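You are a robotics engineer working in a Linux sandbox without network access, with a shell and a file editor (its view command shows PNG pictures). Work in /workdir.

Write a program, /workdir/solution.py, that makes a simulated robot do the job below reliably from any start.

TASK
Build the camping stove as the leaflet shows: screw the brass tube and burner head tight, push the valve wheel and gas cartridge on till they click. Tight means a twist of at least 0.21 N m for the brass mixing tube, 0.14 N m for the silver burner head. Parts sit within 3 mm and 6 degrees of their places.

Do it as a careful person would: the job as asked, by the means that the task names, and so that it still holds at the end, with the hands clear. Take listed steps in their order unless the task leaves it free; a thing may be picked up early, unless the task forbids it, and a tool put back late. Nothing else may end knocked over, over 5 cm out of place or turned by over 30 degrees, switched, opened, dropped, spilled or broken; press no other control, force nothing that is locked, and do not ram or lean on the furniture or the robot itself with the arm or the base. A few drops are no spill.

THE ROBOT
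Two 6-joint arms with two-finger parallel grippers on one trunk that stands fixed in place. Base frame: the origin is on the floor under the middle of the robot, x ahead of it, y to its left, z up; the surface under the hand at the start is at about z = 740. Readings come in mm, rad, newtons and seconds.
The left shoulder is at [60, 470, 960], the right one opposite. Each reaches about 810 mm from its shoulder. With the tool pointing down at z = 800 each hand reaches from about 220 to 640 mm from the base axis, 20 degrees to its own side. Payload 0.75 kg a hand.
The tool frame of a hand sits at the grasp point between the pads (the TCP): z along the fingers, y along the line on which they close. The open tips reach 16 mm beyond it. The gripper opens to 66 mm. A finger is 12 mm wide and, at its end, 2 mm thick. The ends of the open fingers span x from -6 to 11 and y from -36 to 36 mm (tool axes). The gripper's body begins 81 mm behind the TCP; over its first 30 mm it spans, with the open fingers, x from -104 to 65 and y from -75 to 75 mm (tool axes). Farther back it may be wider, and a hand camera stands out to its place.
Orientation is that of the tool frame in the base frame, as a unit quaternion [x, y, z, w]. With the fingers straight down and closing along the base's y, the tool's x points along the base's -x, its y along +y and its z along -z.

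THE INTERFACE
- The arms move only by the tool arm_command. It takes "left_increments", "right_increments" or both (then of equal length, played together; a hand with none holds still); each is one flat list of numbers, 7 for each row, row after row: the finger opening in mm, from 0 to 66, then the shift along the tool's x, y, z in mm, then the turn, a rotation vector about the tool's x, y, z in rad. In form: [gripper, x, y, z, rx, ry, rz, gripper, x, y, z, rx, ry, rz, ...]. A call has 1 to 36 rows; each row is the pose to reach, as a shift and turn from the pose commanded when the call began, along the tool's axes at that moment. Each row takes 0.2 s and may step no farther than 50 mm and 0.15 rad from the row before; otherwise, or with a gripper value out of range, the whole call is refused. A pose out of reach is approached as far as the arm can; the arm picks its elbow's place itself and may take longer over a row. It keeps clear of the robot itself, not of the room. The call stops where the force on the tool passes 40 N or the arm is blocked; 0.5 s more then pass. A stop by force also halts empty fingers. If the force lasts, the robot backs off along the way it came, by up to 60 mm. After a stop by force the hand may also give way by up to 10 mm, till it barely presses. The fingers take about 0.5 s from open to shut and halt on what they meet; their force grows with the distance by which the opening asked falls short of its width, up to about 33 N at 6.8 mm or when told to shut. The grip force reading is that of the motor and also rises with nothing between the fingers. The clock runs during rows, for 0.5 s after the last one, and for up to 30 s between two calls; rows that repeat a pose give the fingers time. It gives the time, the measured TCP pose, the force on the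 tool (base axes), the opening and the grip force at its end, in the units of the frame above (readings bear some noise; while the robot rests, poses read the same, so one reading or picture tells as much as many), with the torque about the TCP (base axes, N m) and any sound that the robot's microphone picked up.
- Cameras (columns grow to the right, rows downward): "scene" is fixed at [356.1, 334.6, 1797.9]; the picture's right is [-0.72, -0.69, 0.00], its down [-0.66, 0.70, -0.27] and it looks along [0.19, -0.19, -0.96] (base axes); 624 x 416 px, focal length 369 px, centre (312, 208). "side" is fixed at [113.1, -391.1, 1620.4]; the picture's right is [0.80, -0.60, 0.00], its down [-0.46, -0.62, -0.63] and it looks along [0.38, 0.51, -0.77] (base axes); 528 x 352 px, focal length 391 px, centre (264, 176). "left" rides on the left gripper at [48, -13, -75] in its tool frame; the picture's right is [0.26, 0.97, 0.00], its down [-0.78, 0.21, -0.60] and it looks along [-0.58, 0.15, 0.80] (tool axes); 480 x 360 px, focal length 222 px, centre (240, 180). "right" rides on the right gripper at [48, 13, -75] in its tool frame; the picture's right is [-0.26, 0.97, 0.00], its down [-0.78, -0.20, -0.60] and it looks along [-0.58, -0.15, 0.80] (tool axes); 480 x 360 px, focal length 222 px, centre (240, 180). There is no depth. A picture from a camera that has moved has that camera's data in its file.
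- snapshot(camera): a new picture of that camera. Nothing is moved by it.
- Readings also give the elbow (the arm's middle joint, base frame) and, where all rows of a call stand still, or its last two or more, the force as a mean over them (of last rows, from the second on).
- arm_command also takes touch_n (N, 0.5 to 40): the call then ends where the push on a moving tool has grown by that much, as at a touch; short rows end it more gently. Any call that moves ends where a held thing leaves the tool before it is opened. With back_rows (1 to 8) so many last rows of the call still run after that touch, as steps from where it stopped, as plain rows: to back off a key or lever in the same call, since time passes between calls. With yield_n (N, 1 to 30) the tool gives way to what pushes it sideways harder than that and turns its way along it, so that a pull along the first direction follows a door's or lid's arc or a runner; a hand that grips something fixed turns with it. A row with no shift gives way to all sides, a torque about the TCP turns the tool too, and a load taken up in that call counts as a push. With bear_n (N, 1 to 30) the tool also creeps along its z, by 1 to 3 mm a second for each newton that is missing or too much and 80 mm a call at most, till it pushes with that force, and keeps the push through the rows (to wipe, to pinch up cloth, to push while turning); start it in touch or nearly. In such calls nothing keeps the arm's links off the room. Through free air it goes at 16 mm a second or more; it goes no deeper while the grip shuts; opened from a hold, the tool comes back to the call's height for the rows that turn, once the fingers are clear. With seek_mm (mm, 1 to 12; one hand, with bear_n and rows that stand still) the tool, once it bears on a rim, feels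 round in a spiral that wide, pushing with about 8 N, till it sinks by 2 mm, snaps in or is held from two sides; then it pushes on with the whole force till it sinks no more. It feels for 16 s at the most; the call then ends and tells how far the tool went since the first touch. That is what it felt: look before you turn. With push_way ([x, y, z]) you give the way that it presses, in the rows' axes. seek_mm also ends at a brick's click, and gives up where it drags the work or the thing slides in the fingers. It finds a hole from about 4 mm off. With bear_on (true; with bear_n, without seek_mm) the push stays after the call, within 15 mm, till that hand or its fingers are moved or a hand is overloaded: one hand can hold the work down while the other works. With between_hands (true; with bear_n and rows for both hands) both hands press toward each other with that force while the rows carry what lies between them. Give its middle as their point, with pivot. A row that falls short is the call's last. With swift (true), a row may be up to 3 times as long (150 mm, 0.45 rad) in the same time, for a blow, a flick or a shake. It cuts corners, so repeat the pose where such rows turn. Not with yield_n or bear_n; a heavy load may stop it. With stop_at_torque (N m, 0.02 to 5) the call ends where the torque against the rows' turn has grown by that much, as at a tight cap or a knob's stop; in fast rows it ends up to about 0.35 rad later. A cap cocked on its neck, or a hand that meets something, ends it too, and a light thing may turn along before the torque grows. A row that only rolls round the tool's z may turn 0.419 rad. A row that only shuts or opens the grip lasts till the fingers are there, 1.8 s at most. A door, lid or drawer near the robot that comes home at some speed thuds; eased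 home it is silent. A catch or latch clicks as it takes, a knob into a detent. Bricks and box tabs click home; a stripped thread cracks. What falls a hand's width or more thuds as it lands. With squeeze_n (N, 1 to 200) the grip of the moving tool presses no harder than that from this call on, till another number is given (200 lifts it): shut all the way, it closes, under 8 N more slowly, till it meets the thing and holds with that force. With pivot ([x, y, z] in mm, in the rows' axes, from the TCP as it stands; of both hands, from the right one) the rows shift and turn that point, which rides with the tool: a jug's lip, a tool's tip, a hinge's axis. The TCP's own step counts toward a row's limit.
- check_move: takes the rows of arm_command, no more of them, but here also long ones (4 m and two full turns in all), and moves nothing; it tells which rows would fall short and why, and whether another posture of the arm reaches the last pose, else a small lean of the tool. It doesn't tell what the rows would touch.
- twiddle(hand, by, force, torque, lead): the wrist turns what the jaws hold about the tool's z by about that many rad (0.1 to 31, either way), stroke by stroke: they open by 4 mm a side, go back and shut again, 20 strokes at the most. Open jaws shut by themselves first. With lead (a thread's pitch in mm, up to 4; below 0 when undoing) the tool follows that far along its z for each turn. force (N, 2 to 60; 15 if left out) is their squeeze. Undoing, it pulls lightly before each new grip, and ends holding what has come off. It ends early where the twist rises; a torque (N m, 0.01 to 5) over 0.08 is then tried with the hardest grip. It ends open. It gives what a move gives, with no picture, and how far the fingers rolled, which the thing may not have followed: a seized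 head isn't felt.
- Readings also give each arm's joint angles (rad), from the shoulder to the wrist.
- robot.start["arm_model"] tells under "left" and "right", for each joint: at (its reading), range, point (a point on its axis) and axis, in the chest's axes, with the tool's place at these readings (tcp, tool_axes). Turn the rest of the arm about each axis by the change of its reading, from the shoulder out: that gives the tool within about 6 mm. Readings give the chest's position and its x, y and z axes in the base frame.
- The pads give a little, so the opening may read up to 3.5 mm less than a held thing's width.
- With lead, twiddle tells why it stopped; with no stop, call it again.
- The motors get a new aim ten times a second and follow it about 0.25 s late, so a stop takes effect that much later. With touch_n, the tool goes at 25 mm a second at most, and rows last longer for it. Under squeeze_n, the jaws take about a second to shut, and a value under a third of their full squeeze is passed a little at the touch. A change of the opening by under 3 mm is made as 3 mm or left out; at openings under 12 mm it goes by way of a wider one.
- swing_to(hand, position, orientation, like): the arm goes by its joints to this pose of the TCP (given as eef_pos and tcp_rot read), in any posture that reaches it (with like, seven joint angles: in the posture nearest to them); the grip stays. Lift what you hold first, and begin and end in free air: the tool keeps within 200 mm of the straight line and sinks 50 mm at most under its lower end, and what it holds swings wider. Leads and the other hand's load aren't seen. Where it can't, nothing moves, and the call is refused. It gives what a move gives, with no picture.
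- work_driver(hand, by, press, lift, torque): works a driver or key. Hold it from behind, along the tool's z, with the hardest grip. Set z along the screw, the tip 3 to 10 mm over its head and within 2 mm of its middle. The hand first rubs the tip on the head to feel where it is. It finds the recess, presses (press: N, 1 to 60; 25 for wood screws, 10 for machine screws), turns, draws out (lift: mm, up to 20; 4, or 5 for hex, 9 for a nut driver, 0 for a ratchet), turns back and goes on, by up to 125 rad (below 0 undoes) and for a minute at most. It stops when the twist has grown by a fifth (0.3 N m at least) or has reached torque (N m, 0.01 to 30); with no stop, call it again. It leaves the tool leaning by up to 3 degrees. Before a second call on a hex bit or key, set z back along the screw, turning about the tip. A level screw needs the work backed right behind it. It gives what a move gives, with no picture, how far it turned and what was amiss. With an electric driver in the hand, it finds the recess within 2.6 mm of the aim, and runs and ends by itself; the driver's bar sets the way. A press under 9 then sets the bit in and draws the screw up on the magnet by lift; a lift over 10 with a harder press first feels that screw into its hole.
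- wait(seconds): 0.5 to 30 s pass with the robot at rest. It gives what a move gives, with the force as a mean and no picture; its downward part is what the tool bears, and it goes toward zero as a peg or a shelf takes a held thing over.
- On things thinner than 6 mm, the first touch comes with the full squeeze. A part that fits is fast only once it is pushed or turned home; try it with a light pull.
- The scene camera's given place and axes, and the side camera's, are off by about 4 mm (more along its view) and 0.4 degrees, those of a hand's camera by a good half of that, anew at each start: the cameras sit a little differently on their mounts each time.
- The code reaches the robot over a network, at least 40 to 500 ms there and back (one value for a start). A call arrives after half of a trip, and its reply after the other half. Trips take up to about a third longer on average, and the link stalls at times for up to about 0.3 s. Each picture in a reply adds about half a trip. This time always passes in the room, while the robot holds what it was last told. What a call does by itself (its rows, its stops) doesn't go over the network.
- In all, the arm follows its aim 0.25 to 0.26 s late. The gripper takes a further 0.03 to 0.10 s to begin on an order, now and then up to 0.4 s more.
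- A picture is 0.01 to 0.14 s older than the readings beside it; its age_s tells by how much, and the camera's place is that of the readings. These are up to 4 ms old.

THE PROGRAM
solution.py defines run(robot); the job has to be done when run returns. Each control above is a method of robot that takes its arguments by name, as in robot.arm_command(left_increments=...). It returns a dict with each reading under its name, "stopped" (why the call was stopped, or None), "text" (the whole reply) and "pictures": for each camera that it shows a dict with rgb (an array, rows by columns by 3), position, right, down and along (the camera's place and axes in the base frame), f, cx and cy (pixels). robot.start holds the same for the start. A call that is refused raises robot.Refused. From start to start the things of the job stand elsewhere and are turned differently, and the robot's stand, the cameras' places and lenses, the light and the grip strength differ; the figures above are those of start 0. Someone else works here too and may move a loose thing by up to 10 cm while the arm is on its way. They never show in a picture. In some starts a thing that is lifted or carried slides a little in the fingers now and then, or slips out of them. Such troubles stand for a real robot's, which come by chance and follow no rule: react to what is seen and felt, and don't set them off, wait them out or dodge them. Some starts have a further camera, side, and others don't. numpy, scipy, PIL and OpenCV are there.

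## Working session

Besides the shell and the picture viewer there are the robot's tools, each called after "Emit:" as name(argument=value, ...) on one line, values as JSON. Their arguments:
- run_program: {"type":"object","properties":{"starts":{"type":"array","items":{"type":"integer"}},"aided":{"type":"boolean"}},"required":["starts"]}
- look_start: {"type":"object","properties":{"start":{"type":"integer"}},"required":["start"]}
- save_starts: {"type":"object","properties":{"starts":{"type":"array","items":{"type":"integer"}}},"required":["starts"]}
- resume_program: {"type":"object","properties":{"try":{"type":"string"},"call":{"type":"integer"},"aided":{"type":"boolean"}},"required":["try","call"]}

Start 0 reads:
time_s: 0.0
left_eef_pos: [330.5, 255.5, 1102.0]
left_tcp_rot: [0.001, 1.0, 0.004, -0.004]
left_wrist_force: [0.1, -0.1, 0.2]
left_moment: [-0.01, 0.02, -0.02]
left_finger_gap: 66.0
left_gripper_force: 0.1
left_joint angles: [0.67, -0.03, 0.0, 1.468, 0.0, 1.717, 0.667]
left_elbow: [100.0, 438.9, 1262.0]
right_eef_pos: [344.4, -71.6, 981.8]
right_tcp_rot: [-0.003, 1.0, -0.006, -0.005]
right_wrist_force: [0.1, 0.2, -0.2]
right_moment: [-0.04, 0.0, 0.03]
right_finger_gap: 66.0
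right_gripper_force: 0.2
right_joint angles: [0.951, 0.489, 0.0, 1.134, 0.002, 1.536, 0.944]
right_elbow: [172.0, -313.1, 1197.0]
chest position: [0.0, -0.2, 960.0]
chest axes: [[1.0, 0.0, 0.0], [0.0, 1.0, 0.0], [0.0, 0.0, 1.0]]
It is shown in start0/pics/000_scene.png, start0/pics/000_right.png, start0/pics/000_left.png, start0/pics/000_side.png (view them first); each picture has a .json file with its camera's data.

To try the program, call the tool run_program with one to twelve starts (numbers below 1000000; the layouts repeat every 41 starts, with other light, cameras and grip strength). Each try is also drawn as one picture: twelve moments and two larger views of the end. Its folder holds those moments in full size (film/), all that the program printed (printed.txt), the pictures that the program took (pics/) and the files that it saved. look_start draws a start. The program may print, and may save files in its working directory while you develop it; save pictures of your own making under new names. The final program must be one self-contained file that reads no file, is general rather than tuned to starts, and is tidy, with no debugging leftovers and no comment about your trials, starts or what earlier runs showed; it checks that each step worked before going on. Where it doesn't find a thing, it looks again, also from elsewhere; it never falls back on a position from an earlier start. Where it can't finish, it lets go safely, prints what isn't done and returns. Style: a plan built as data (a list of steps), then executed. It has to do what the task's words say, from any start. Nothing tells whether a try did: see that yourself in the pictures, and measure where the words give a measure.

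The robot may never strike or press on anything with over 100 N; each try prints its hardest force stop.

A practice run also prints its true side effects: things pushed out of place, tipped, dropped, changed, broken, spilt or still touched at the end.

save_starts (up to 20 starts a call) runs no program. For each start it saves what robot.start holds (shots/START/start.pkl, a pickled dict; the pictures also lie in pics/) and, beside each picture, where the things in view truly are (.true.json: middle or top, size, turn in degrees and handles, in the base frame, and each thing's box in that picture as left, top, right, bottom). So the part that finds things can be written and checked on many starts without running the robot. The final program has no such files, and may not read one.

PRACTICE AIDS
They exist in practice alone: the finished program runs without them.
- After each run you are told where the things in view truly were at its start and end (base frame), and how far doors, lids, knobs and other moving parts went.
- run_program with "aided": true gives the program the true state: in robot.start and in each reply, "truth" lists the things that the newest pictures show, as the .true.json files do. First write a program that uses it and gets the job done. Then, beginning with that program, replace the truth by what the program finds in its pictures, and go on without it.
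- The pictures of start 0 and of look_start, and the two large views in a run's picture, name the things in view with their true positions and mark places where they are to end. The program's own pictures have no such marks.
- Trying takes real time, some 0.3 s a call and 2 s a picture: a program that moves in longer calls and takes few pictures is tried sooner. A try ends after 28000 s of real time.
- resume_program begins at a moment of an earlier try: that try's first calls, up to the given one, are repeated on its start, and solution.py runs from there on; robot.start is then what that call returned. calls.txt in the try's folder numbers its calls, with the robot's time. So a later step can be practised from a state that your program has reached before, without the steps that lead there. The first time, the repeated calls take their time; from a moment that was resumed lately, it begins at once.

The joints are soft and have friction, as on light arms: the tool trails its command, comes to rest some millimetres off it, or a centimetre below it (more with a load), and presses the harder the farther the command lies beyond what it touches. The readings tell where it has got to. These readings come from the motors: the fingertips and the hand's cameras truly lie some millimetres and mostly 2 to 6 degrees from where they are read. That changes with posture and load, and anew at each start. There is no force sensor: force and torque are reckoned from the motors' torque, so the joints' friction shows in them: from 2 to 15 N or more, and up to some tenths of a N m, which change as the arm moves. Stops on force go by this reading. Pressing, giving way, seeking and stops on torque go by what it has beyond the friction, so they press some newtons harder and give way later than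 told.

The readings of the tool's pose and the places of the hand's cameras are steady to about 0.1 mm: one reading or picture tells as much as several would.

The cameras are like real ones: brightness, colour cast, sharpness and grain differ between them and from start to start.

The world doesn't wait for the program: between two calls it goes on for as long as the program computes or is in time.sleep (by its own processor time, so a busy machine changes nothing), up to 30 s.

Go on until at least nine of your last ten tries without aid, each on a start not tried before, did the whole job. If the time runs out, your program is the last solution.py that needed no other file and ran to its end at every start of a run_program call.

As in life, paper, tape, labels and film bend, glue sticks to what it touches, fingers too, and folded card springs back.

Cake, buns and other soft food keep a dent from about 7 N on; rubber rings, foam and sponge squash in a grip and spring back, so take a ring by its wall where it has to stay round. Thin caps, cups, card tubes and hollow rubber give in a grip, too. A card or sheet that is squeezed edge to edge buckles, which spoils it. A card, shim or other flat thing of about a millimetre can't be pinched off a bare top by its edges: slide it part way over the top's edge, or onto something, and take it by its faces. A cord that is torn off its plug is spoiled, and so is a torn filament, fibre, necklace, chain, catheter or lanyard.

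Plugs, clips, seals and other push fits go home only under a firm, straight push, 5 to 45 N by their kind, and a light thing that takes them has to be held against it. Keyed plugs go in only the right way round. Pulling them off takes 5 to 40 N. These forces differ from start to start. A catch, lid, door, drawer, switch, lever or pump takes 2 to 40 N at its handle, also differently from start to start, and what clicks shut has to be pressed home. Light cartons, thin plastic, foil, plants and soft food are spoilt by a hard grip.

```bash
cd /workdir; ls -laR . | head -50; cat start0/pics/*.json; nproc; free -g; python3 -c "import cv2, scipy, numpy; print(cv2.__version__, scipy.__version__, numpy.__version__)"; pip list 2>/dev/null
```

```text
.:
total 16
drwxr-xr-x  4 agent agent 4096 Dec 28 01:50 .
drwxr-xr-x 22 root  root  4096 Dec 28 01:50 ..
drwxr-xr-x  2 agent agent 4096 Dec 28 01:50 pics
drwxr-xr-x  3 agent agent 4096 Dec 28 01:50 start0

./pics:
total 8
drwxr-xr-x 2 agent agent 4096 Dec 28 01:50 .
drwxr-xr-x 4 agent agent 4096 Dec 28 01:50 ..

./start0:
total 12
drwxr-xr-x 3 agent agent 4096 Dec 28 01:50 .
drwxr-xr-x 4 agent agent 4096 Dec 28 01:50 ..
drwxr-xr-x 2 agent agent 4096 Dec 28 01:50 pics

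./start0/pics:
total 1288
drwxr-xr-x 2 agent agent   4096 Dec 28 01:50 .
drwxr-xr-x 3 agent agent   4096 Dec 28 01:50 ..
-rw-r--r-- 1 agent agent    196 Jan  1  1970 000_left.json
-rw-r--r-- 1 agent agent 271180 Jan  1  1970 000_left.png
-rw-r--r-- 1 agent agent    197 Jan  1  1970 000_right.json
-rw-r--r-- 1 agent agent 270730 Jan  1  1970 000_right.png
-rw-r--r-- 1 agent agent    196 Jan  1  1970 000_scene.json
-rw-r--r-- 1 agent agent 442732 Jan  1  1970 000_scene.png
-rw-r--r-- 1 agent agent    195 Jan  1  1970 000_side.json
-rw-r--r-- 1 agent agent 297897 Jan  1  1970 000_side.png
{"position": [283.8, 242.2, 1176.8], "right": [-0.2533, 0.9673, 0.0106], "down": [0.7815, 0.1981, 0.5916], "along": [0.5701, 0.1581, -0.8062], "f": 221.8, "cx": 240.0, "cy": 180.0, "age_s": 0.091}{"position": [297.6, -58.7, 1056.5], "right": [0.2509, 0.9679, -0.0146], "down": [0.7829, -0.194, 0.5912], "along": [0.5694, -0.1598, -0.8064], "f": 221.8, "cx": 240.0, "cy": 180.0, "age_s": 0.068}{"position": [356.1, 334.6, 1797.9], "right": [-0.7246, -0.6891, 0.0], "down": [-0.6638, 0.698, -0.2688], "along": [0.1852, -0.1948, -0.9632], "f": 369.2, "cx": 312.0, "cy": 208.0, "age_s": 0.073}{"position": [113.1, -391.1, 1620.4], "right": [0.7999, -0.6002, 0.0], "down": [-0.4637, -0.618, -0.6349], "along": [0.381, 0.5078, -0.7726], "f": 391.1, "cx": 264.0, "cy": 176.0, "age_s": 0.095}2
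               total        used        free      shared  buff/cache   available
Mem:               3           0           3           0           0           3
Swap:              0           0           0
4.12.0 1.16.1 2.3.5
```

View /workdir/start0/pics/000_scene.png

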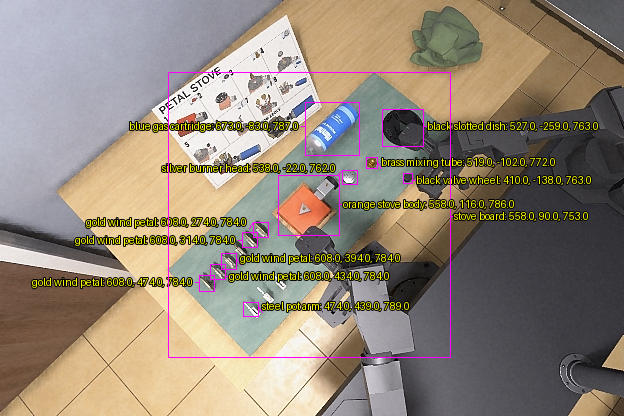

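View /workdir/start0/pics/000_right.png

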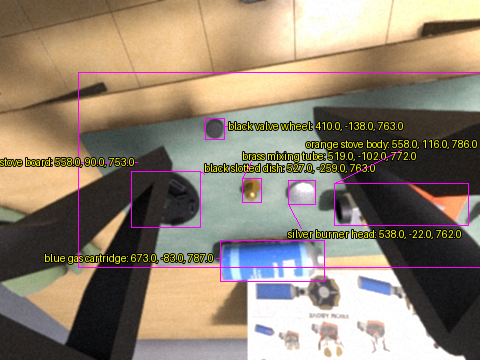

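View /workdir/start0/pics/000_left.png

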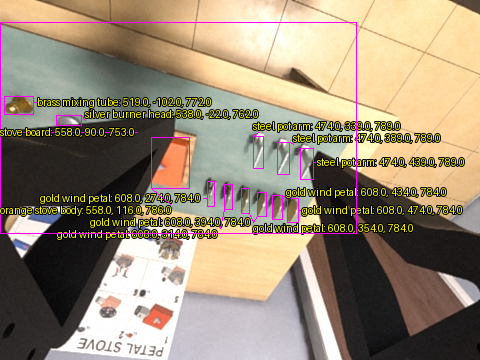

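View /workdir/start0/pics/000_side.png

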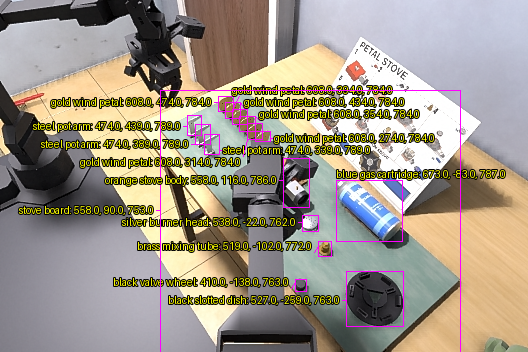

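Emit:
save_starts(starts=[0,1,2,3,4,5,6,7,8,9,10,11,12,13,14,15,16,17,18,19])

```text
shots/0: start.pkl, pics/000_scene.true.json, pics/000_right.true.json, pics/000_left.true.json, pics/000_side.true.json
shots/1: start.pkl, pics/000_scene.true.json, pics/000_right.true.json, pics/000_left.true.json, pics/000_side.true.json
shots/2: start.pkl, pics/000_scene.true.json, pics/000_right.true.json, pics/000_left.true.json, pics/000_side.true.json
shots/3: start.pkl, pics/000_scene.true.json, pics/000_right.true.json, pics/000_left.true.json, pics/000_side.true.json
shots/4: start.pkl, pics/000_scene.true.json, pics/000_right.true.json, pics/000_left.true.json, pics/000_side.true.json
shots/5: start.pkl, pics/000_scene.true.json, pics/000_right.true.json, pics/000_left.true.json, pics/000_side.true.json
shots/6: start.pkl, pics/000_scene.true.json, pics/000_right.true.json, pics/000_left.true.json, pics/000_side.true.json
shots/7: start.pkl, pics/000_scene.true.json, pics/000_right.true.json, pics/000_left.true.json, pics/000_side.true.json
shots/8: start.pkl, pics/000_scene.true.json, pics/000_right.true.json, pics/000_left.true.json, pics/000_side.true.json
shots/9: start.pkl, pics/000_scene.true.json, pics/000_right.true.json, pics/000_left.true.json, pics/000_side.true.json
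shots/10: start.pkl, pics/000_scene.true.json, pics/000_right.true.json, pics/000_left.true.json, pics/000_side.true.json
shots/11: start.pkl, pics/000_scene.true.json, pics/000_right.true.json, pics/000_left.true.json, pics/000_side.true.json
shots/12: start.pkl, pics/000_scene.true.json, pics/000_right.true.json, pics/000_left.true.json, pics/000_side.true.json
shots/13: start.pkl, pics/000_scene.true.json, pics/000_right.true.json, pics/000_left.true.json, pics/000_side.true.json
shots/14: start.pkl, pics/000_scene.true.json, pics/000_right.true.json, pics/000_left.true.json, pics/000_side.true.json
shots/15: start.pkl, pics/000_scene.true.json, pics/000_right.true.json, pics/000_left.true.json, pics/000_side.true.json
shots/16: start.pkl, pics/000_scene.true.json, pics/000_right.true.json, pics/000_left.true.json, pics/000_side.true.json
shots/17: start.pkl, pics/000_scene.true.json, pics/000_right.true.json, pics/000_left.true.json, pics/000_side.true.json
shots/18: start.pkl, pics/000_scene.true.json, pics/000_right.true.json, pics/000_left.true.json, pics/000_side.true.json
shots/19: start.pkl, pics/000_scene.true.json, pics/000_right.true.json, pics/000_left.true.json, pics/000_side.true.json
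```

```bash
cd /workdir; ls shots/0/pics; cat shots/0/pics/000_scene.true.json; echo; python3 -c "
import pickle
d=pickle.load(open('shots/0/start.pkl','rb'))
for k,v in d.items():
    if k=='pictures':
        for c,p in v.items(): print(c,{a:(b if a!='rgb' else b.shape) for a,b in p.items()})
    else: print(k,v)
"
```

```text
000_left.json
000_left.png
000_left.true.json
000_right.json
000_right.png
000_right.true.json
000_scene.json
000_scene.png
000_scene.true.json
000_side.json
000_side.png
000_side.true.json
{"time_s": 0.0, "things": [{"name": "black slotted dish", "centre": [527.0, -259.0, 763.0], "size": [128.0, 128.0, 16.0], "yaw": 161.0, "tilt": 0, "foot_top_z": [755.0, 771.0], "box": [382, 109, 423, 146]}, {"name": "steel pot arm", "centre": [474.0, 439.0, 789.0], "size": [47.0, 3.0, 68.0], "yaw": 0.0, "tilt": 2, "foot_top_z": [755.0, 823.0], "box": [243, 302, 258, 316]}, {"name": "steel pot arm", "centre": [474.0, 389.0, 789.0], "size": [47.0, 3.0, 68.0], "yaw": 0.0, "tilt": 2, "foot_top_z": [755.0, 823.0]}, {"name": "steel pot arm", "centre": [474.0, 339.0, 789.0], "size": [47.0, 3.0, 68.0], "yaw": 0.0, "tilt": 2, "foot_top_z": [755.0, 823.0]}, {"name": "gold wind petal", "centre": [608.0, 474.0, 784.0], "size": [58.0, 2.0, 58.0], "yaw": 0.0, "tilt": 2, "foot_top_z": [755.0, 813.0], "box": [199, 275, 214, 291]}, {"name": "gold wind petal", "centre": [608.0, 434.0, 784.0], "size": [58.0, 2.0, 58.0], "yaw": 0.0, "tilt": 2, "foot_top_z": [755.0, 813.0], "box": [210, 264, 225, 279]}, {"name": "gold wind petal", "centre": [608.0, 394.0, 784.0], "size": [58.0, 2.0, 58.0], "yaw": 0.0, "tilt": 2, "foot_top_z": [755.0, 813.0], "box": [221, 253, 236, 269]}, {"name": "gold wind petal", "centre": [608.0, 354.0, 784.0], "size": [58.0, 2.0, 58.0], "yaw": 0.0, "tilt": 2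, "foot_top_z": [755.0, 813.0]}, {"name": "gold wind petal", "centre": [608.0, 314.0, 784.0], "size": [58.0, 2.0, 58.0], "yaw": 0.0, "tilt": 2, "foot_top_z": [755.0, 813.0], "box": [242, 232, 257, 247]}, {"name": "gold wind petal", "centre": [608.0, 274.0, 784.0], "size": [58.0, 2.0, 58.0], "yaw": 0.0, "tilt": 2, "foot_top_z": [755.0, 813.0], "box": [253, 222, 268, 237]}, {"name": "brass mixing tube", "centre": [519.0, -102.0, 772.0], "size": [32.0, 32.0, 35.0], "yaw": -129.0, "tilt": 0, "foot_top_z": [755.0, 790.0], "box": [366, 157, 377, 168]}, {"name": "silver burner head", "centre": [538.0, -22.0, 762.0], "size": [42.0, 42.0, 14.0], "yaw": -137.0, "tilt": 0, "foot_top_z": [755.0, 768.0], "box": [342, 170, 357, 184]}, {"name": "black valve wheel", "centre": [410.0, -138.0, 763.0], "size": [25.0, 25.0, 17.0], "yaw": 140.0, "tilt": 0, "foot_top_z": [755.0, 772.0], "box": [403, 173, 412, 183]}, {"name": "blue gas cartridge", "centre": [673.0, -83.0, 787.0], "size": [65.0, 65.0, 187.0], "yaw": -180.0, "tilt": 90, "foot_top_z": [755.0, 820.0], "box": [305, 102, 359, 155]}, {"name": "stove board", "centre": [558.0, 90.0, 753.0], "size": [880.0, 330.0, 27.0], "yaw": -90.0, "tilt": 0, "foot_top_z": [740.0, 767.0], "box": [168, 72, 450, 357]}, {"name": "orange stove body", "centre": [558.0, 116.0, 786.0], "size": [175.0, 108.0, 63.0], "yaw": -90.0, "tilt": 0, "foot_top_z": [755.0, 818.0], "box": [278, 175, 339, 235]}]}
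stopped None
text time_s: 0.0
left_eef_pos: [330.5, 255.5, 1102.0]
left_tcp_rot: [0.001, 1.0, 0.004, -0.004]
left_wrist_force: [0.1, -0.1, 0.2]
left_moment: [-0.01, 0.02, -0.02]
left_finger_gap: 66.0
left_gripper_force: 0.1
left_joint angles: [0.67, -0.03, 0.0, 1.468, 0.0, 1.717, 0.667]
left_elbow: [100.0, 438.9, 1262.0]
right_eef_pos: [344.4, -71.6, 981.8]
right_tcp_rot: [-0.003, 1.0, -0.006, -0.005]
right_wrist_force: [0.1, 0.2, -0.2]
right_moment: [-0.04, 0.0, 0.03]
right_finger_gap: 66.0
right_gripper_force: 0.2
right_joint angles: [0.951, 0.489, 0.0, 1.134, 0.002, 1.536, 0.944]
right_elbow: [172.0, -313.1, 1197.0]
chest position: [0.0, -0.2, 960.0]
chest axes: [[1.0, 0.0, 0.0], [0.0, 1.0, 0.0], [0.0, 0.0, 1.0]]
time_s 0.0
left_eef_pos [330.5, 255.5, 1102.0]
left_tcp_rot [0.001, 1.0, 0.004, -0.004]
left_wrist_force [0.1, -0.1, 0.2]
left_moment [-0.01, 0.02, -0.02]
left_finger_gap 66.0
left_gripper_force 0.1
left_joint angles [0.67, -0.03, 0.0, 1.468, 0.0, 1.717, 0.667]
left_elbow [100.0, 438.9, 1262.0]
right_eef_pos [344.4, -71.6, 981.8]
right_tcp_rot [-0.003, 1.0, -0.006, -0.005]
right_wrist_force [0.1, 0.2, -0.2]
right_moment [-0.04, 0.0, 0.03]
right_finger_gap 66.0
right_gripper_force 0.2
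right_joint angles [0.951, 0.489, 0.0, 1.134, 0.002, 1.536, 0.944]
right_elbow [172.0, -313.1, 1197.0]
chest position [0.0, -0.2, 960.0]
chest axes [[1.0, 0.0, 0.0], [0.0, 1.0, 0.0], [0.0, 0.0, 1.0]]
scene {'position': array([ 356.1,  334.6, 1797.9]), 'right': array([-0.7246, -0.6891,  0.    ]), 'down': array([-0.6638,  0.698 , -0.2688]), 'along': array([ 0.1852, -0.1948, -0.9632]), 'f': 369.2, 'cx': 312.0, 'cy': 208.0, 'age_s': 0.073, 'rgb': (416, 624, 3)}
right {'position': array([ 297.6,  -58.7, 1056.5]), 'right': array([ 0.2509,  0.9679, -0.0146]), 'down': array([ 0.7829, -0.194 ,  0.5912]), 'along': array([ 0.5694, -0.1598, -0.8064]), 'f': 221.8, 'cx': 240.0, 'cy': 180.0, 'age_s': 0.068, 'rgb': (360, 480, 3)}
left {'position': array([ 283.8,  242.2, 1176.8]), 'right': array([-0.2533,  0.9673,  0.0106]), 'down': array([0.7815, 0.1981, 0.5916]), 'along': array([ 0.5701,  0.1581, -0.8062]), 'f': 221.8, 'cx': 240.0, 'cy': 180.0, 'age_s': 0.091, 'rgb': (360, 480, 3)}
side {'position': array([ 113.1, -391.1, 1620.4]), 'right': array([ 0.7999, -0.6002,  0.    ]), 'down': array([-0.4637, -0.618 , -0.6349]), 'along': array([ 0.381 ,  0.5078, -0.7726]), 'f': 391.1, 'cx': 264.0, 'cy': 176.0, 'age_s': 0.095, 'rgb': (352, 528, 3)}
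arm_model {'left': {'at': [0.67003, -0.02985, 0.00017, 1.46695, 0.0, 1.7174, 0.66706], 'range': [[-3.05433, 3.05433], [-1.81514, 1.22173], [0.0, 0.0], [0.03491, 3.10669], [-3.05433, 3.05433], [-1.8326, 2.19911], [-3.05433, 3.05433]], 'point': [[60.0, 470.0, -48.1], [60.0, 470.0, 0.0], [60.0, 470.0, 0.0], [99.6, 438.6, 301.6], [255.0, 315.5, 328.3], [332.7, 253.9, 341.6], [331.6, 254.8, 236.9]], 'axis': [[0.0, 0.0, -1.0], [0.6211, 0.7838, 0.0], [0.0, 0.0, 0.0], [0.6211, 0.7838, 0.0], [-0.7768, 0.6155, -0.1332], [0.6211, 0.7838, 0.0], [0.0102, -0.008, 0.9999]], 'slides': [False, False, False, False, False, False, False], 'tcp': [330.7, 255.5, 141.9], 'tool_axes': [[-1.0, 0.0022, 0.0094], [0.0023, 1.0, 0.008], [-0.0094, 0.008, -0.9999]]}, 'right': {'at': [0.95033, 0.48817, 0.0, 1.13429, 0.00157, 1.53624, 0.94387], 'range': [[-3.05433, 3.05433], [-1.81514, 1.22173], [0.0, 0.0], [0.03491, 3.10669], [-3.05433, 3.05433], [-1.8326, 2.19911], [-3.05433, 3.05433]], 'point': [[60.0, -470.0, -48.0], [60.0, -470.0, 0.0], [60.0, -470.0, 0.0], [172.4, -312.7, 237.0], [288.5, -150.2, 226.7], [346.6, -69.0, 221.5], [345.4, -70.3, 116.8]], 'axis': [[0.0, 0.0, 1.0], [-0.8136, 0.5814, 0.0], [0.0, 0.0, 0.0], [-0.8136, 0.5814, 0.0], [0.5806, 0.8126, -0.0516], [-0.8136, 0.5814, 0.0016], [-0.0112, -0.0129, -0.9999]], 'slides': [False, False, False, False, False, False, False], 'tcp': [344.4, -71.5, 21.8], 'tool_axes': [[-0.9999, -0.0055, 0.0105], [-0.0057, 0.9999, -0.0129], [-0.0104, -0.0129, -0.9999]]}}
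```

Emit:
save_starts(starts=[20,21,22,23,24,25,26,27,28,29,30,31,32,33,34,35,36,37,38,39])

```text
shots/20: start.pkl, pics/000_scene.true.json, pics/000_right.true.json, pics/000_left.true.json, pics/000_side.true.json
shots/21: start.pkl, pics/000_scene.true.json, pics/000_right.true.json, pics/000_left.true.json, pics/000_side.true.json
shots/22: start.pkl, pics/000_scene.true.json, pics/000_right.true.json, pics/000_left.true.json, pics/000_side.true.json
shots/23: start.pkl, pics/000_scene.true.json, pics/000_right.true.json, pics/000_left.true.json, pics/000_side.true.json
shots/24: start.pkl, pics/000_scene.true.json, pics/000_right.true.json, pics/000_left.true.json, pics/000_side.true.json
shots/25: start.pkl, pics/000_scene.true.json, pics/000_right.true.json, pics/000_left.true.json, pics/000_side.true.json
shots/26: start.pkl, pics/000_scene.true.json, pics/000_right.true.json, pics/000_left.true.json, pics/000_side.true.json
shots/27: start.pkl, pics/000_scene.true.json, pics/000_right.true.json, pics/000_left.true.json, pics/000_side.true.json
shots/28: start.pkl, pics/000_scene.true.json, pics/000_right.true.json, pics/000_left.true.json, pics/000_side.true.json
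shots/29: start.pkl, pics/000_scene.true.json, pics/000_right.true.json, pics/000_left.true.json, pics/000_side.true.json
shots/30: start.pkl, pics/000_scene.true.json, pics/000_right.true.json, pics/000_left.true.json, pics/000_side.true.json
shots/31: start.pkl, pics/000_scene.true.json, pics/000_right.true.json, pics/000_left.true.json, pics/000_side.true.json
shots/32: start.pkl, pics/000_scene.true.json, pics/000_right.true.json, pics/000_left.true.json, pics/000_side.true.json
shots/33: start.pkl, pics/000_scene.true.json, pics/000_right.true.json, pics/000_left.true.json, pics/000_side.true.json
shots/34: start.pkl, pics/000_scene.true.json, pics/000_right.true.json, pics/000_left.true.json, pics/000_side.true.json
shots/35: start.pkl, pics/000_scene.true.json, pics/000_right.true.json, pics/000_left.true.json, pics/000_side.true.json
shots/36: start.pkl, pics/000_scene.true.json, pics/000_right.true.json, pics/000_left.true.json, pics/000_side.true.json
shots/37: start.pkl, pics/000_scene.true.json, pics/000_right.true.json, pics/000_left.true.json, pics/000_side.true.json
shots/38: start.pkl, pics/000_scene.true.json, pics/000_right.true.json, pics/000_left.true.json, pics/000_side.true.json
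shots/39: start.pkl, pics/000_scene.true.json, pics/000_right.true.json, pics/000_left.true.json, pics/000_side.true.json
```

```bash
cd /workdir; mkdir -p v; cat > summ.py <<'E'
import pickle, json, glob, numpy as np
for s in range(40):
    d=pickle.load(open(f'shots/{s}/start.pkl','rb'))
    T={}
    for f in glob.glob(f'shots/{s}/pics/*.true.json'):
        for t in json.load(open(f))['things']:
            T.setdefault(t['name'],{})[tuple(t['centre'])]=t
    print(s,list(d['pictures']),d['chest position'],d['left_eef_pos'],d['right_eef_pos'])
    print('   ',' | '.join(f"{n.split()[-1]} {len(v)} {list(v.values())[0]['centre']} {list(v.values())[0]['yaw']}" for n,v in T.items()))
E
python3 summ.py
python3 -c "
from PIL import Image
ims=[Image.open(f'shots/{s}/pics/000_scene.png') for s in range(9)]
W=Image.new('RGB',(624*3,416*3))
for i,im in enumerate(ims): W.paste(im,((i%3)*624,(i//3)*416))
W.save('v/a.png')
"
```

```text
0 ['scene', 'right', 'left', 'side'] [0.0, -0.2, 960.0] [330.5, 255.5, 1102.0] [344.4, -71.6, 981.8]
    dish 1 [527.0, -259.0, 763.0] 161.0 | arm 3 [474.0, 439.0, 789.0] 0.0 | petal 6 [608.0, 474.0, 784.0] 0.0 | tube 1 [519.0, -102.0, 772.0] -129.0 | head 1 [538.0, -22.0, 762.0] -137.0 | wheel 1 [410.0, -138.0, 763.0] 140.0 | cartridge 1 [673.0, -83.0, 787.0] -180.0 | board 1 [558.0, 90.0, 753.0] -90.0 | body 1 [558.0, 116.0, 786.0] -90.0
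1 ['scene', 'right', 'left', 'side'] [-0.0, -0.0, 960.1] [392.8, 414.9, 1005.4] [286.7, -32.3, 1054.5]
    dish 1 [454.0, -247.0, 763.0] 103.0 | arm 3 [474.0, 489.0, 789.0] 0.0 | petal 6 [608.0, 524.0, 784.0] 0.0 | tube 1 [400.0, -40.0, 772.0] -145.0 | head 1 [516.0, -91.0, 762.0] 102.0 | wheel 1 [576.0, -31.0, 763.0] 126.0 | cartridge 1 [673.0, -33.0, 787.0] -180.0 | body 1 [558.0, 166.0, 786.0] -90.0 | board 1 [558.0, 140.0, 753.0] -90.0
2 ['scene', 'right', 'left', 'side'] [0.1, -0.0, 960.1] [350.4, 228.1, 1071.5] [281.9, -61.0, 1052.9]
    dish 1 [387.0, -260.0, 763.0] 160.0 | arm 3 [423.0, 439.0, 789.0] 0.0 | petal 6 [558.0, 474.0, 784.0] 0.0 | tube 1 [361.0, 25.0, 772.0] -103.0 | head 1 [471.0, -80.0, 762.0] -102.0 | wheel 1 [557.0, -133.0, 763.0] 67.0 | cartridge 1 [623.0, -83.0, 787.0] -180.0 | body 1 [508.0, 117.0, 786.0] -90.0 | board 1 [508.0, 90.0, 753.0] -90.0
3 ['scene', 'right', 'left', 'side'] [0.1, 0.0, 960.1] [395.7, 323.5, 1010.6] [344.3, -73.1, 981.2]
    dish 1 [515.0, -339.0, 763.0] -46.0 | arm 3 [424.0, 389.0, 789.0] 0.0 | petal 6 [558.0, 424.0, 784.0] 0.0 | tube 1 [606.0, 70.0, 772.0] 18.0 | head 1 [519.0, -145.0, 762.0] -55.0 | wheel 1 [392.0, 3.0, 763.0] 154.0 | cartridge 1 [623.0, -133.0, 787.0] -180.0 | body 1 [508.0, 66.0, 786.0] -90.0 | board 1 [508.0, 40.0, 753.0] -90.0
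4 ['scene', 'right', 'left', 'side'] [-0.1, -0.1, 960.1] [325.9, 261.5, 1097.0] [343.2, -77.2, 1015.2]
    dish 1 [539.0, -312.0, 763.0] 70.0 | arm 3 [474.0, 439.0, 789.0] 0.0 | petal 6 [608.0, 474.0, 784.0] 0.0 | tube 1 [708.0, 136.0, 772.0] 81.0 | head 1 [491.0, -47.0, 762.0] 96.0 | wheel 1 [406.0, 7.0, 763.0] -39.0 | cartridge 1 [673.0, -83.0, 787.0] -180.0 | board 1 [558.0, 90.0, 753.0] -90.0 | body 1 [558.0, 116.0, 786.0] -90.0
5 ['scene', 'right', 'left', 'side'] [0.0, 0.1, 959.9] [409.2, 331.9, 1048.1] [284.4, -47.6, 1062.1]
    dish 1 [553.0, -305.0, 762.0] -139.0 | arm 3 [473.0, 489.0, 789.0] 0.0 | petal 6 [608.0, 524.0, 784.0] 0.0 | tube 1 [438.0, 83.0, 772.0] -144.0 | head 1 [496.0, 34.0, 762.0] -88.0 | wheel 1 [585.0, -26.0, 763.0] -179.0 | cartridge 1 [673.0, -33.0, 787.0] -180.0 | body 1 [558.0, 167.0, 786.0] -90.0 | board 1 [558.0, 140.0, 753.0] -90.0
6 ['scene', 'right', 'left', 'side'] [0.2, 0.0, 959.8] [362.8, 331.8, 1087.1] [289.0, 4.2, 1042.4]
    dish 1 [521.0, -229.0, 763.0] -61.0 | arm 3 [474.0, 489.0, 789.0] 0.0 | petal 6 [608.0, 524.0, 784.0] 0.0 | tube 1 [552.0, -88.0, 772.0] -60.0 | head 1 [659.0, 168.0, 762.0] -32.0 | wheel 1 [442.0, 184.0, 763.0] 179.0 | cartridge 1 [673.0, -33.0, 787.0] -180.0 | body 1 [558.0, 166.0, 786.0] -90.0 | board 1 [558.0, 140.0, 753.0] -90.0
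7 ['scene', 'right', 'left', 'side'] [-0.1, -0.1, 960.0] [398.3, 262.3, 1009.3] [283.2, -52.5, 1070.2]
    dish 1 [485.0, -407.0, 763.0] -158.0 | arm 3 [373.0, 339.0, 789.0] 0.0 | petal 6 [508.0, 374.0, 784.0] 0.0 | tube 1 [474.0, -130.0, 772.0] -127.0 | head 1 [452.0, -200.0, 762.0] -18.0 | wheel 1 [324.0, 12.0, 763.0] 75.0 | cartridge 1 [573.0, -183.0, 787.0] -180.0 | body 1 [458.0, 17.0, 786.0] -90.0 | board 1 [458.0, -10.0, 753.0] -90.0
8 ['scene', 'right', 'left', 'side'] [0.0, -0.1, 960.0] [261.3, 124.1, 1090.9] [312.8, -164.1, 1058.7]
    dish 1 [476.0, -485.0, 763.0] 84.0 | arm 3 [423.0, 289.0, 789.0] 0.0 | petal 6 [558.0, 324.0, 784.0] 0.0 | tube 1 [377.0, -6.0, 772.0] 68.0 | head 1 [408.0, -83.0, 762.0] -163.0 | wheel 1 [520.0, -167.0, 763.0] -139.0 | cartridge 1 [623.0, -233.0, 787.0] -180.0 | body 1 [508.0, -33.0, 786.0] -90.0 | board 1 [508.0, -60.0, 753.0] -90.0
9 ['scene', 'right', 'left', 'side'] [0.2, -0.1, 960.0] [343.1, 238.4, 1068.7] [349.2, -43.5, 981.0]
    dish 1 [520.0, -360.0, 763.0] 167.0 | arm 3 [474.0, 389.0, 789.0] 0.0 | petal 6 [608.0, 424.0, 784.0] 0.0 | tube 1 [584.0, -153.0, 772.0] -55.0 | head 1 [411.0, -197.0, 762.0] -136.0 | wheel 1 [448.0, 24.0, 763.0] 88.0 | cartridge 1 [673.0, -133.0, 787.0] -180.0 | body 1 [558.0, 66.0, 786.0] -90.0 | board 1 [558.0, 40.0, 753.0] -90.0
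10 ['scene', 'right', 'left', 'side'] [-0.1, -0.0, 960.0] [340.0, 92.6, 1025.2] [315.9, -158.7, 1058.2]
    dish 1 [508.0, -430.0, 763.0] -19.0 | arm 3 [374.0, 289.0, 789.0] 0.0 | petal 6 [508.0, 324.0, 784.0] 0.0 | tube 1 [317.0, -346.0, 772.0] 5.0 | head 1 [448.0, -222.0, 762.0] 2.0 | wheel 1 [396.0, -317.0, 763.0] 99.0 | cartridge 1 [573.0, -233.0, 787.0] -180.0 | body 1 [458.0, -34.0, 786.0] -90.0 | board 1 [458.0, -60.0, 753.0] -90.0
11 ['scene', 'right', 'left', 'side'] [0.0, -0.1, 960.0] [460.3, 379.0, 1012.1] [286.4, -31.9, 1046.8]
    dish 1 [497.0, -391.0, 763.0] -117.0 | arm 3 [424.0, 389.0, 789.0] 0.0 | petal 6 [558.0, 424.0, 784.0] 0.0 | tube 1 [546.0, -83.0, 772.0] -56.0 | head 1 [354.0, -116.0, 762.0] -162.0 | wheel 1 [408.0, 41.0, 763.0] 89.0 | cartridge 1 [623.0, -133.0, 787.0] -180.0 | body 1 [508.0, 66.0, 786.0] -90.0 | board 1 [508.0, 40.0, 753.0] -90.0
12 ['scene', 'right', 'left', 'side'] [-0.0, 0.1, 960.1] [309.2, 381.7, 1027.3] [287.9, -9.5, 1042.7]
    dish 1 [328.0, -184.0, 763.0] 84.0 | arm 3 [373.0, 489.0, 789.0] 0.0 | petal 6 [508.0, 524.0, 784.0] 0.0 | tube 1 [394.0, 27.0, 772.0] 141.0 | head 1 [301.0, -19.0, 762.0] -29.0 | wheel 1 [470.0, -97.0, 763.0] 13.0 | cartridge 1 [573.0, -33.0, 787.0] -180.0 | body 1 [458.0, 167.0, 786.0] -90.0 | board 1 [458.0, 140.0, 753.0] -90.0
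13 ['scene', 'right', 'left', 'side'] [-0.2, -0.0, 960.0] [375.7, 365.6, 1012.3] [351.6, -22.0, 980.5]
    dish 1 [545.0, -223.0, 763.0] 14.0 | arm 3 [473.0, 489.0, 789.0] 0.0 | petal 6 [608.0, 524.0, 784.0] 0.0 | tube 1 [499.0, 8.0, 772.0] -108.0 | head 1 [591.0, 41.0, 762.0] 178.0 | wheel 1 [545.0, -77.0, 763.0] -97.0 | cartridge 1 [673.0, -33.0, 787.0] -180.0 | body 1 [558.0, 167.0, 786.0] -90.0 | board 1 [558.0, 140.0, 753.0] -90.0
14 ['scene', 'right', 'left', 'side'] [0.1, -0.1, 960.1] [342.3, 239.9, 1064.8] [344.3, -76.1, 1024.3]
    dish 1 [394.0, -321.0, 763.0] -116.0 | arm 3 [424.0, 389.0, 789.0] 0.0 | petal 6 [558.0, 424.0, 784.0] 0.0 | tube 1 [373.0, -32.0, 772.0] 50.0 | head 1 [354.0, -189.0, 762.0] -11.0 | wheel 1 [487.0, -130.0, 763.0] 103.0 | cartridge 1 [623.0, -133.0, 787.0] -180.0 | body 1 [508.0, 66.0, 786.0] -90.0 | board 1 [508.0, 40.0, 753.0] -90.0
15 ['scene', 'right', 'left', 'side'] [0.0, -0.1, 960.0] [369.7, 339.3, 1065.0] [348.1, -54.8, 1006.1]
    dish 1 [431.0, -276.0, 763.0] -152.0 | arm 3 [324.0, 439.0, 789.0] 0.0 | petal 6 [458.0, 474.0, 784.0] 0.0 | tube 1 [352.0, -150.0, 772.0] -23.0 | head 1 [319.0, 68.0, 762.0] 174.0 | wheel 1 [431.0, -70.0, 763.0] 19.0 | cartridge 1 [523.0, -83.0, 787.0] -180.0 | board 1 [408.0, 90.0, 753.0] -90.0 | body 1 [408.0, 116.0, 786.0] -90.0
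16 ['scene', 'right', 'left', 'side'] [-0.0, 0.0, 960.2] [280.3, 69.6, 1057.2] [347.8, -230.7, 1065.6]
    dish 1 [346.0, -445.0, 763.0] 69.0 | arm 3 [374.0, 289.0, 789.0] 0.0 | petal 6 [508.0, 324.0, 784.0] 0.0 | tube 1 [406.0, -257.0, 772.0] 95.0 | head 1 [314.0, -84.0, 762.0] -125.0 | wheel 1 [304.0, -326.0, 763.0] -17.0 | cartridge 1 [573.0, -233.0, 787.0] -180.0 | body 1 [458.0, -34.0, 786.0] -90.0 | board 1 [458.0, -60.0, 753.0] -90.0
17 ['scene', 'right', 'left', 'side'] [-0.1, 0.2, 960.0] [396.4, 389.3, 1082.4] [351.6, -21.6, 981.2]
    dish 1 [428.0, -326.0, 763.0] -40.0 | arm 3 [373.0, 439.0, 789.0] 0.0 | petal 6 [508.0, 474.0, 784.0] 0.0 | tube 1 [475.0, -82.0, 772.0] -145.0 | head 1 [323.0, 101.0, 762.0] 143.0 | wheel 1 [346.0, 15.0, 763.0] 180.0 | cartridge 1 [573.0, -83.0, 787.0] -180.0 | body 1 [458.0, 117.0, 786.0] -90.0 | board 1 [458.0, 90.0, 753.0] -90.0
18 ['scene', 'right', 'left', 'side'] [0.0, -0.0, 960.0] [348.3, 230.1, 1007.9] [348.3, -50.8, 981.6]
    dish 1 [378.0, -362.0, 763.0] 93.0 | arm 3 [324.0, 389.0, 789.0] 0.0 | petal 6 [458.0, 424.0, 784.0] 0.0 | tube 1 [274.0, 95.0, 772.0] -3.0 | head 1 [388.0, -101.0, 762.0] 123.0 | wheel 1 [311.0, 33.0, 763.0] -142.0 | cartridge 1 [523.0, -133.0, 787.0] -180.0 | body 1 [408.0, 66.0, 786.0] -90.0 | board 1 [408.0, 40.0, 753.0] -90.0
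19 ['scene', 'right', 'left', 'side'] [0.1, 0.0, 960.0] [272.6, 96.8, 1063.3] [369.0, -194.3, 1006.9]
    dish 1 [324.0, -411.0, 763.0] -68.0 | arm 3 [374.0, 289.0, 789.0] 0.0 | petal 6 [508.0, 324.0, 784.0] 0.0 | tube 1 [351.0, -112.0, 772.0] -78.0 | head 1 [369.0, -290.0, 762.0] 90.0 | wheel 1 [439.0, -256.0, 763.0] -155.0 | cartridge 1 [573.0, -233.0, 787.0] -180.0 | body 1 [458.0, -34.0, 786.0] -90.0 | board 1 [458.0, -60.0, 753.0] -90.0
20 ['scene', 'right', 'left', 'side'] [0.1, -0.1, 959.9] [314.3, 162.6, 1095.3] [335.4, -108.2, 1015.1]
    dish 1 [315.0, -332.0, 763.0] -46.0 | arm 3 [324.0, 339.0, 789.0] 0.0 | petal 6 [458.0, 374.0, 784.0] 0.0 | tube 1 [322.0, -20.0, 772.0] 168.0 | head 1 [337.0, -204.0, 762.0] -5.0 | wheel 1 [282.0, -161.0, 763.0] -101.0 | cartridge 1 [523.0, -183.0, 787.0] -180.0 | body 1 [408.0, 16.0, 786.0] -90.0 | board 1 [408.0, -10.0, 753.0] -90.0
21 ['scene', 'right', 'left', 'side'] [-0.2, 0.0, 960.1] [410.6, 339.6, 1053.4] [351.5, -24.5, 980.8]
    dish 1 [588.0, -298.0, 763.0] -71.0 | arm 3 [473.0, 439.0, 789.0] 0.0 | petal 6 [608.0, 474.0, 784.0] 0.0 | tube 1 [668.0, 104.0, 772.0] -172.0 | head 1 [554.0, -170.0, 762.0] 116.0 | wheel 1 [524.0, -40.0, 763.0] -80.0 | cartridge 1 [673.0, -83.0, 787.0] -180.0 | body 1 [558.0, 117.0, 786.0] -90.0 | board 1 [558.0, 90.0, 753.0] -90.0
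22 ['scene', 'right', 'left', 'side'] [-0.1, -0.1, 959.9] [348.8, 287.0, 1086.0] [284.3, -46.9, 1059.0]
    dish 1 [433.0, -395.0, 763.0] -60.0 | arm 3 [323.0, 389.0, 789.0] 0.0 | petal 6 [458.0, 424.0, 784.0] 0.0 | tube 1 [314.0, -185.0, 772.0] 101.0 | head 1 [315.0, 90.0, 762.0] -73.0 | wheel 1 [428.0, -78.0, 763.0] -97.0 | cartridge 1 [523.0, -133.0, 787.0] -180.0 | body 1 [408.0, 67.0, 786.0] -90.0 | board 1 [408.0, 40.0, 753.0] -90.0
23 ['scene', 'right', 'left', 'side'] [-0.2, -0.1, 960.1] [383.5, 308.4, 1100.7] [347.7, -55.3, 981.5]
    dish 1 [605.0, -282.0, 763.0] -47.0 | arm 3 [474.0, 489.0, 789.0] 0.0 | petal 6 [608.0, 524.0, 784.0] 0.0 | tube 1 [398.0, 70.0, 772.0] 178.0 | head 1 [491.0, -72.0, 762.0] 100.0 | wheel 1 [506.0, -19.0, 763.0] -101.0 | cartridge 1 [673.0, -33.0, 787.0] -180.0 | board 1 [558.0, 140.0, 753.0] -90.0 | body 1 [558.0, 166.0, 786.0] -90.0
24 ['scene', 'right', 'left', 'side'] [0.2, 0.0, 960.0] [452.6, 361.5, 1025.1] [351.8, -21.0, 981.6]
    dish 1 [495.0, -303.0, 763.0] -168.0 | arm 3 [423.0, 439.0, 789.0] 0.0 | petal 6 [558.0, 474.0, 784.0] 0.0 | tube 1 [355.0, -164.0, 772.0] 150.0 | head 1 [394.0, 147.0, 762.0] 163.0 | wheel 1 [400.0, 55.0, 763.0] 75.0 | cartridge 1 [623.0, -83.0, 787.0] -180.0 | body 1 [508.0, 117.0, 786.0] -90.0 | board 1 [508.0, 90.0, 753.0] -90.0
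25 ['scene', 'right', 'left', 'side'] [-0.1, -0.1, 960.0] [328.5, 128.5, 982.5] [317.5, -154.2, 1038.1]
    dish 1 [398.0, -405.0, 763.0] -90.0 | arm 3 [324.0, 289.0, 789.0] 0.0 | petal 6 [458.0, 324.0, 784.0] 0.0 | tube 1 [442.0, -258.0, 772.0] 86.0 | head 1 [301.0, -18.0, 762.0] -3.0 | wheel 1 [357.0, -254.0, 763.0] -37.0 | cartridge 1 [523.0, -233.0, 787.0] -180.0 | body 1 [408.0, -34.0, 786.0] -90.0 | board 1 [408.0, -60.0, 753.0] -90.0
26 ['scene', 'right', 'left', 'side'] [0.1, 0.0, 959.9] [326.2, 260.7, 1063.7] [288.0, -3.1, 1037.8]
    dish 1 [506.0, -251.0, 763.0] 172.0 | arm 3 [374.0, 489.0, 789.0] 0.0 | petal 6 [508.0, 524.0, 784.0] 0.0 | tube 1 [303.0, -60.0, 772.0] 128.0 | head 1 [490.0, 8.0, 762.0] -63.0 | wheel 1 [334.0, -129.0, 763.0] 21.0 | cartridge 1 [573.0, -33.0, 787.0] -180.0 | body 1 [458.0, 166.0, 786.0] -90.0 | board 1 [458.0, 140.0, 753.0] -90.0
27 ['scene', 'right', 'left', 'side'] [-0.2, 0.1, 960.0] [325.1, 138.8, 1058.3] [309.9, -169.5, 1072.0]
    dish 1 [487.0, -473.0, 763.0] -65.0 | arm 3 [374.0, 289.0, 789.0] 0.0 | petal 6 [508.0, 324.0, 784.0] 0.0 | tube 1 [324.0, -265.0, 772.0] -24.0 | head 1 [306.0, -91.0, 762.0] -122.0 | wheel 1 [430.0, -206.0, 763.0] 124.0 | cartridge 1 [573.0, -233.0, 787.0] -180.0 | body 1 [458.0, -34.0, 786.0] -90.0 | board 1 [458.0, -60.0, 753.0] -90.0
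28 ['scene', 'right', 'left', 'side'] [0.0, 0.1, 960.1] [347.4, 231.9, 1068.0] [329.0, -126.0, 982.8]
    dish 1 [498.0, -357.0, 763.0] 23.0 | arm 3 [374.0, 389.0, 789.0] 0.0 | petal 6 [508.0, 424.0, 784.0] 0.0 | tube 1 [298.0, 2.0, 772.0] 68.0 | head 1 [356.0, 71.0, 762.0] -131.0 | wheel 1 [488.0, -198.0, 763.0] -78.0 | cartridge 1 [573.0, -133.0, 787.0] -180.0 | board 1 [458.0, 40.0, 753.0] -90.0 | body 1 [458.0, 66.0, 786.0] -90.0
29 ['scene', 'right', 'left', 'side'] [0.1, -0.0, 960.1] [348.4, 314.4, 1095.3] [350.7, -28.2, 981.1]
    dish 1 [416.0, -229.0, 763.0] 58.0 | arm 3 [373.0, 489.0, 789.0] 0.0 | petal 6 [508.0, 524.0, 784.0] 0.0 | tube 1 [499.0, -41.0, 772.0] -32.0 | head 1 [350.0, 42.0, 762.0] -69.0 | wheel 1 [402.0, -27.0, 763.0] -180.0 | cartridge 1 [573.0, -33.0, 787.0] -180.0 | board 1 [458.0, 140.0, 753.0] -90.0 | body 1 [458.0, 167.0, 786.0] -90.0
30 ['scene', 'right', 'left', 'side'] [0.0, -0.0, 960.0] [269.5, 104.5, 1078.0] [338.6, -95.6, 981.6]
    dish 1 [455.0, -443.0, 763.0] 86.0 | arm 3 [374.0, 339.0, 789.0] 0.0 | petal 6 [508.0, 375.0, 784.0] 0.0 | tube 1 [460.0, -140.0, 772.0] 5.0 | head 1 [546.0, 27.0, 762.0] 1.0 | wheel 1 [408.0, -219.0, 763.0] 95.0 | cartridge 1 [573.0, -183.0, 787.0] -180.0 | body 1 [458.0, 16.0, 786.0] -90.0 | board 1 [458.0, -10.0, 753.0] -90.0
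31 ['scene', 'right', 'left', 'side'] [0.1, -0.2, 960.1] [315.9, 158.4, 1026.3] [335.3, -106.8, 1019.0]
    dish 1 [350.0, -378.0, 763.0] 129.0 | arm 3 [373.0, 339.0, 789.0] 0.0 | petal 6 [508.0, 374.0, 784.0] 0.0 | tube 1 [414.0, -217.0, 772.0] -89.0 | head 1 [394.0, -139.0, 762.0] 51.0 | wheel 1 [358.0, -75.0, 763.0] 141.0 | cartridge 1 [573.0, -183.0, 787.0] -180.0 | body 1 [458.0, 17.0, 786.0] -90.0 | board 1 [458.0, -10.0, 753.0] -90.0
32 ['scene', 'right', 'left', 'side'] [0.0, 0.1, 960.0] [407.4, 297.2, 1034.3] [352.1, 1.6, 980.5]
    dish 1 [414.0, -296.0, 763.0] 138.0 | arm 3 [424.0, 439.0, 789.0] 0.0 | petal 6 [558.0, 474.0, 784.0] 0.0 | tube 1 [525.0, -92.0, 772.0] 113.0 | head 1 [439.0, -22.0, 762.0] 33.0 | wheel 1 [373.0, 44.0, 763.0] -117.0 | cartridge 1 [623.0, -83.0, 787.0] -180.0 | body 1 [508.0, 116.0, 786.0] -90.0 | board 1 [508.0, 90.0, 753.0] -90.0
33 ['scene', 'right', 'left', 'side'] [-0.0, 0.0, 960.1] [402.4, 251.3, 1032.6] [341.6, -86.9, 1034.6]
    dish 1 [474.0, -327.0, 763.0] 80.0 | arm 3 [373.0, 389.0, 789.0] 0.0 | petal 6 [508.0, 424.0, 784.0] 0.0 | tube 1 [354.0, -209.0, 772.0] -98.0 | head 1 [302.0, 42.0, 762.0] -24.0 | wheel 1 [587.0, 3.0, 763.0] -39.0 | cartridge 1 [573.0, -133.0, 787.0] -180.0 | body 1 [458.0, 67.0, 786.0] -90.0 | board 1 [458.0, 40.0, 753.0] -90.0
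34 ['scene', 'right', 'left', 'side'] [-0.2, 0.0, 960.1] [331.5, 333.1, 1066.9] [349.4, -47.1, 1022.8]
    dish 1 [352.0, -280.0, 763.0] 132.0 | arm 3 [374.0, 439.0, 789.0] 0.0 | petal 6 [508.0, 474.0, 784.0] 0.0 | tube 1 [482.0, -131.0, 772.0] -177.0 | head 1 [350.0, 113.0, 762.0] 70.0 | wheel 1 [503.0, -2.0, 763.0] 116.0 | cartridge 1 [573.0, -83.0, 787.0] -180.0 | body 1 [458.0, 116.0, 786.0] -90.0 | board 1 [458.0, 90.0, 753.0] -90.0
35 ['scene', 'right', 'left', 'side'] [-0.2, 0.1, 960.1] [430.5, 344.2, 1038.8] [282.9, -55.9, 1054.8]
    dish 1 [460.0, -266.0, 763.0] -95.0 | arm 3 [373.0, 439.0, 789.0] 0.0 | petal 6 [508.0, 474.0, 784.0] 0.0 | tube 1 [454.0, -44.0, 772.0] 29.0 | head 1 [555.0, 55.0, 762.0] 44.0 | wheel 1 [365.0, -62.0, 763.0] 73.0 | cartridge 1 [573.0, -83.0, 787.0] -180.0 | body 1 [458.0, 117.0, 786.0] -90.0 | board 1 [458.0, 90.0, 753.0] -90.0
36 ['scene', 'right', 'left', 'side'] [-0.0, 0.1, 960.0] [395.6, 312.7, 1090.8] [282.7, -54.8, 1041.7]
    dish 1 [479.0, -278.0, 763.0] -70.0 | arm 3 [473.0, 489.0, 789.0] 0.0 | petal 6 [608.0, 524.0, 784.0] 0.0 | tube 1 [604.0, -61.0, 772.0] 58.0 | head 1 [595.0, 16.0, 762.0] 38.0 | wheel 1 [455.0, -58.0, 763.0] 113.0 | cartridge 1 [673.0, -33.0, 787.0] -180.0 | body 1 [558.0, 167.0, 786.0] -90.0 | board 1 [558.0, 140.0, 753.0] -90.0
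37 ['scene', 'right', 'left', 'side'] [0.0, 0.0, 960.0] [343.3, 238.2, 1078.7] [350.9, -31.4, 981.1]
    dish 1 [437.0, -316.0, 763.0] 14.0 | arm 3 [324.0, 439.0, 789.0] 0.0 | petal 6 [458.0, 474.0, 784.0] 0.0 | tube 1 [501.0, 80.0, 772.0] -12.0 | head 1 [273.0, 129.0, 762.0] -13.0 | wheel 1 [392.0, -179.0, 763.0] 143.0 | cartridge 1 [523.0, -83.0, 787.0] -180.0 | board 1 [408.0, 90.0, 753.0] -90.0 | body 1 [408.0, 116.0, 786.0] -90.0
38 ['scene', 'right', 'left', 'side'] [-0.0, -0.1, 959.9] [325.2, 321.9, 1044.1] [351.0, -32.9, 1009.1]
    dish 1 [381.0, -322.0, 763.0] -71.0 | arm 3 [374.0, 439.0, 789.0] 0.0 | petal 6 [508.0, 474.0, 784.0] 0.0 | tube 1 [298.0, -142.0, 772.0] 103.0 | head 1 [325.0, -66.0, 762.0] 89.0 | wheel 1 [355.0, -12.0, 763.0] 75.0 | cartridge 1 [573.0, -83.0, 787.0] -180.0 | body 1 [458.0, 116.0, 786.0] -90.0 | board 1 [458.0, 90.0, 753.0] -90.0
39 ['scene', 'right', 'left', 'side'] [-0.1, -0.1, 960.2] [315.3, 727.7, 1041.7] [339.8, -93.3, 981.9]
    dish 1 [498.0, -377.0, 763.0] 116.0 | arm 3 [474.0, 339.0, 789.0] 0.0 | petal 6 [608.0, 374.0, 784.0] 0.0 | tube 1 [427.0, -253.0, 772.0] 127.0 | head 1 [456.0, -35.0, 762.0] -53.0 | wheel 1 [601.0, -240.0, 763.0] -155.0 | cartridge 1 [673.0, -183.0, 787.0] -180.0 | body 1 [558.0, 16.0, 786.0] -90.0 | board 1 [558.0, -10.0, 753.0] -90.0
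```

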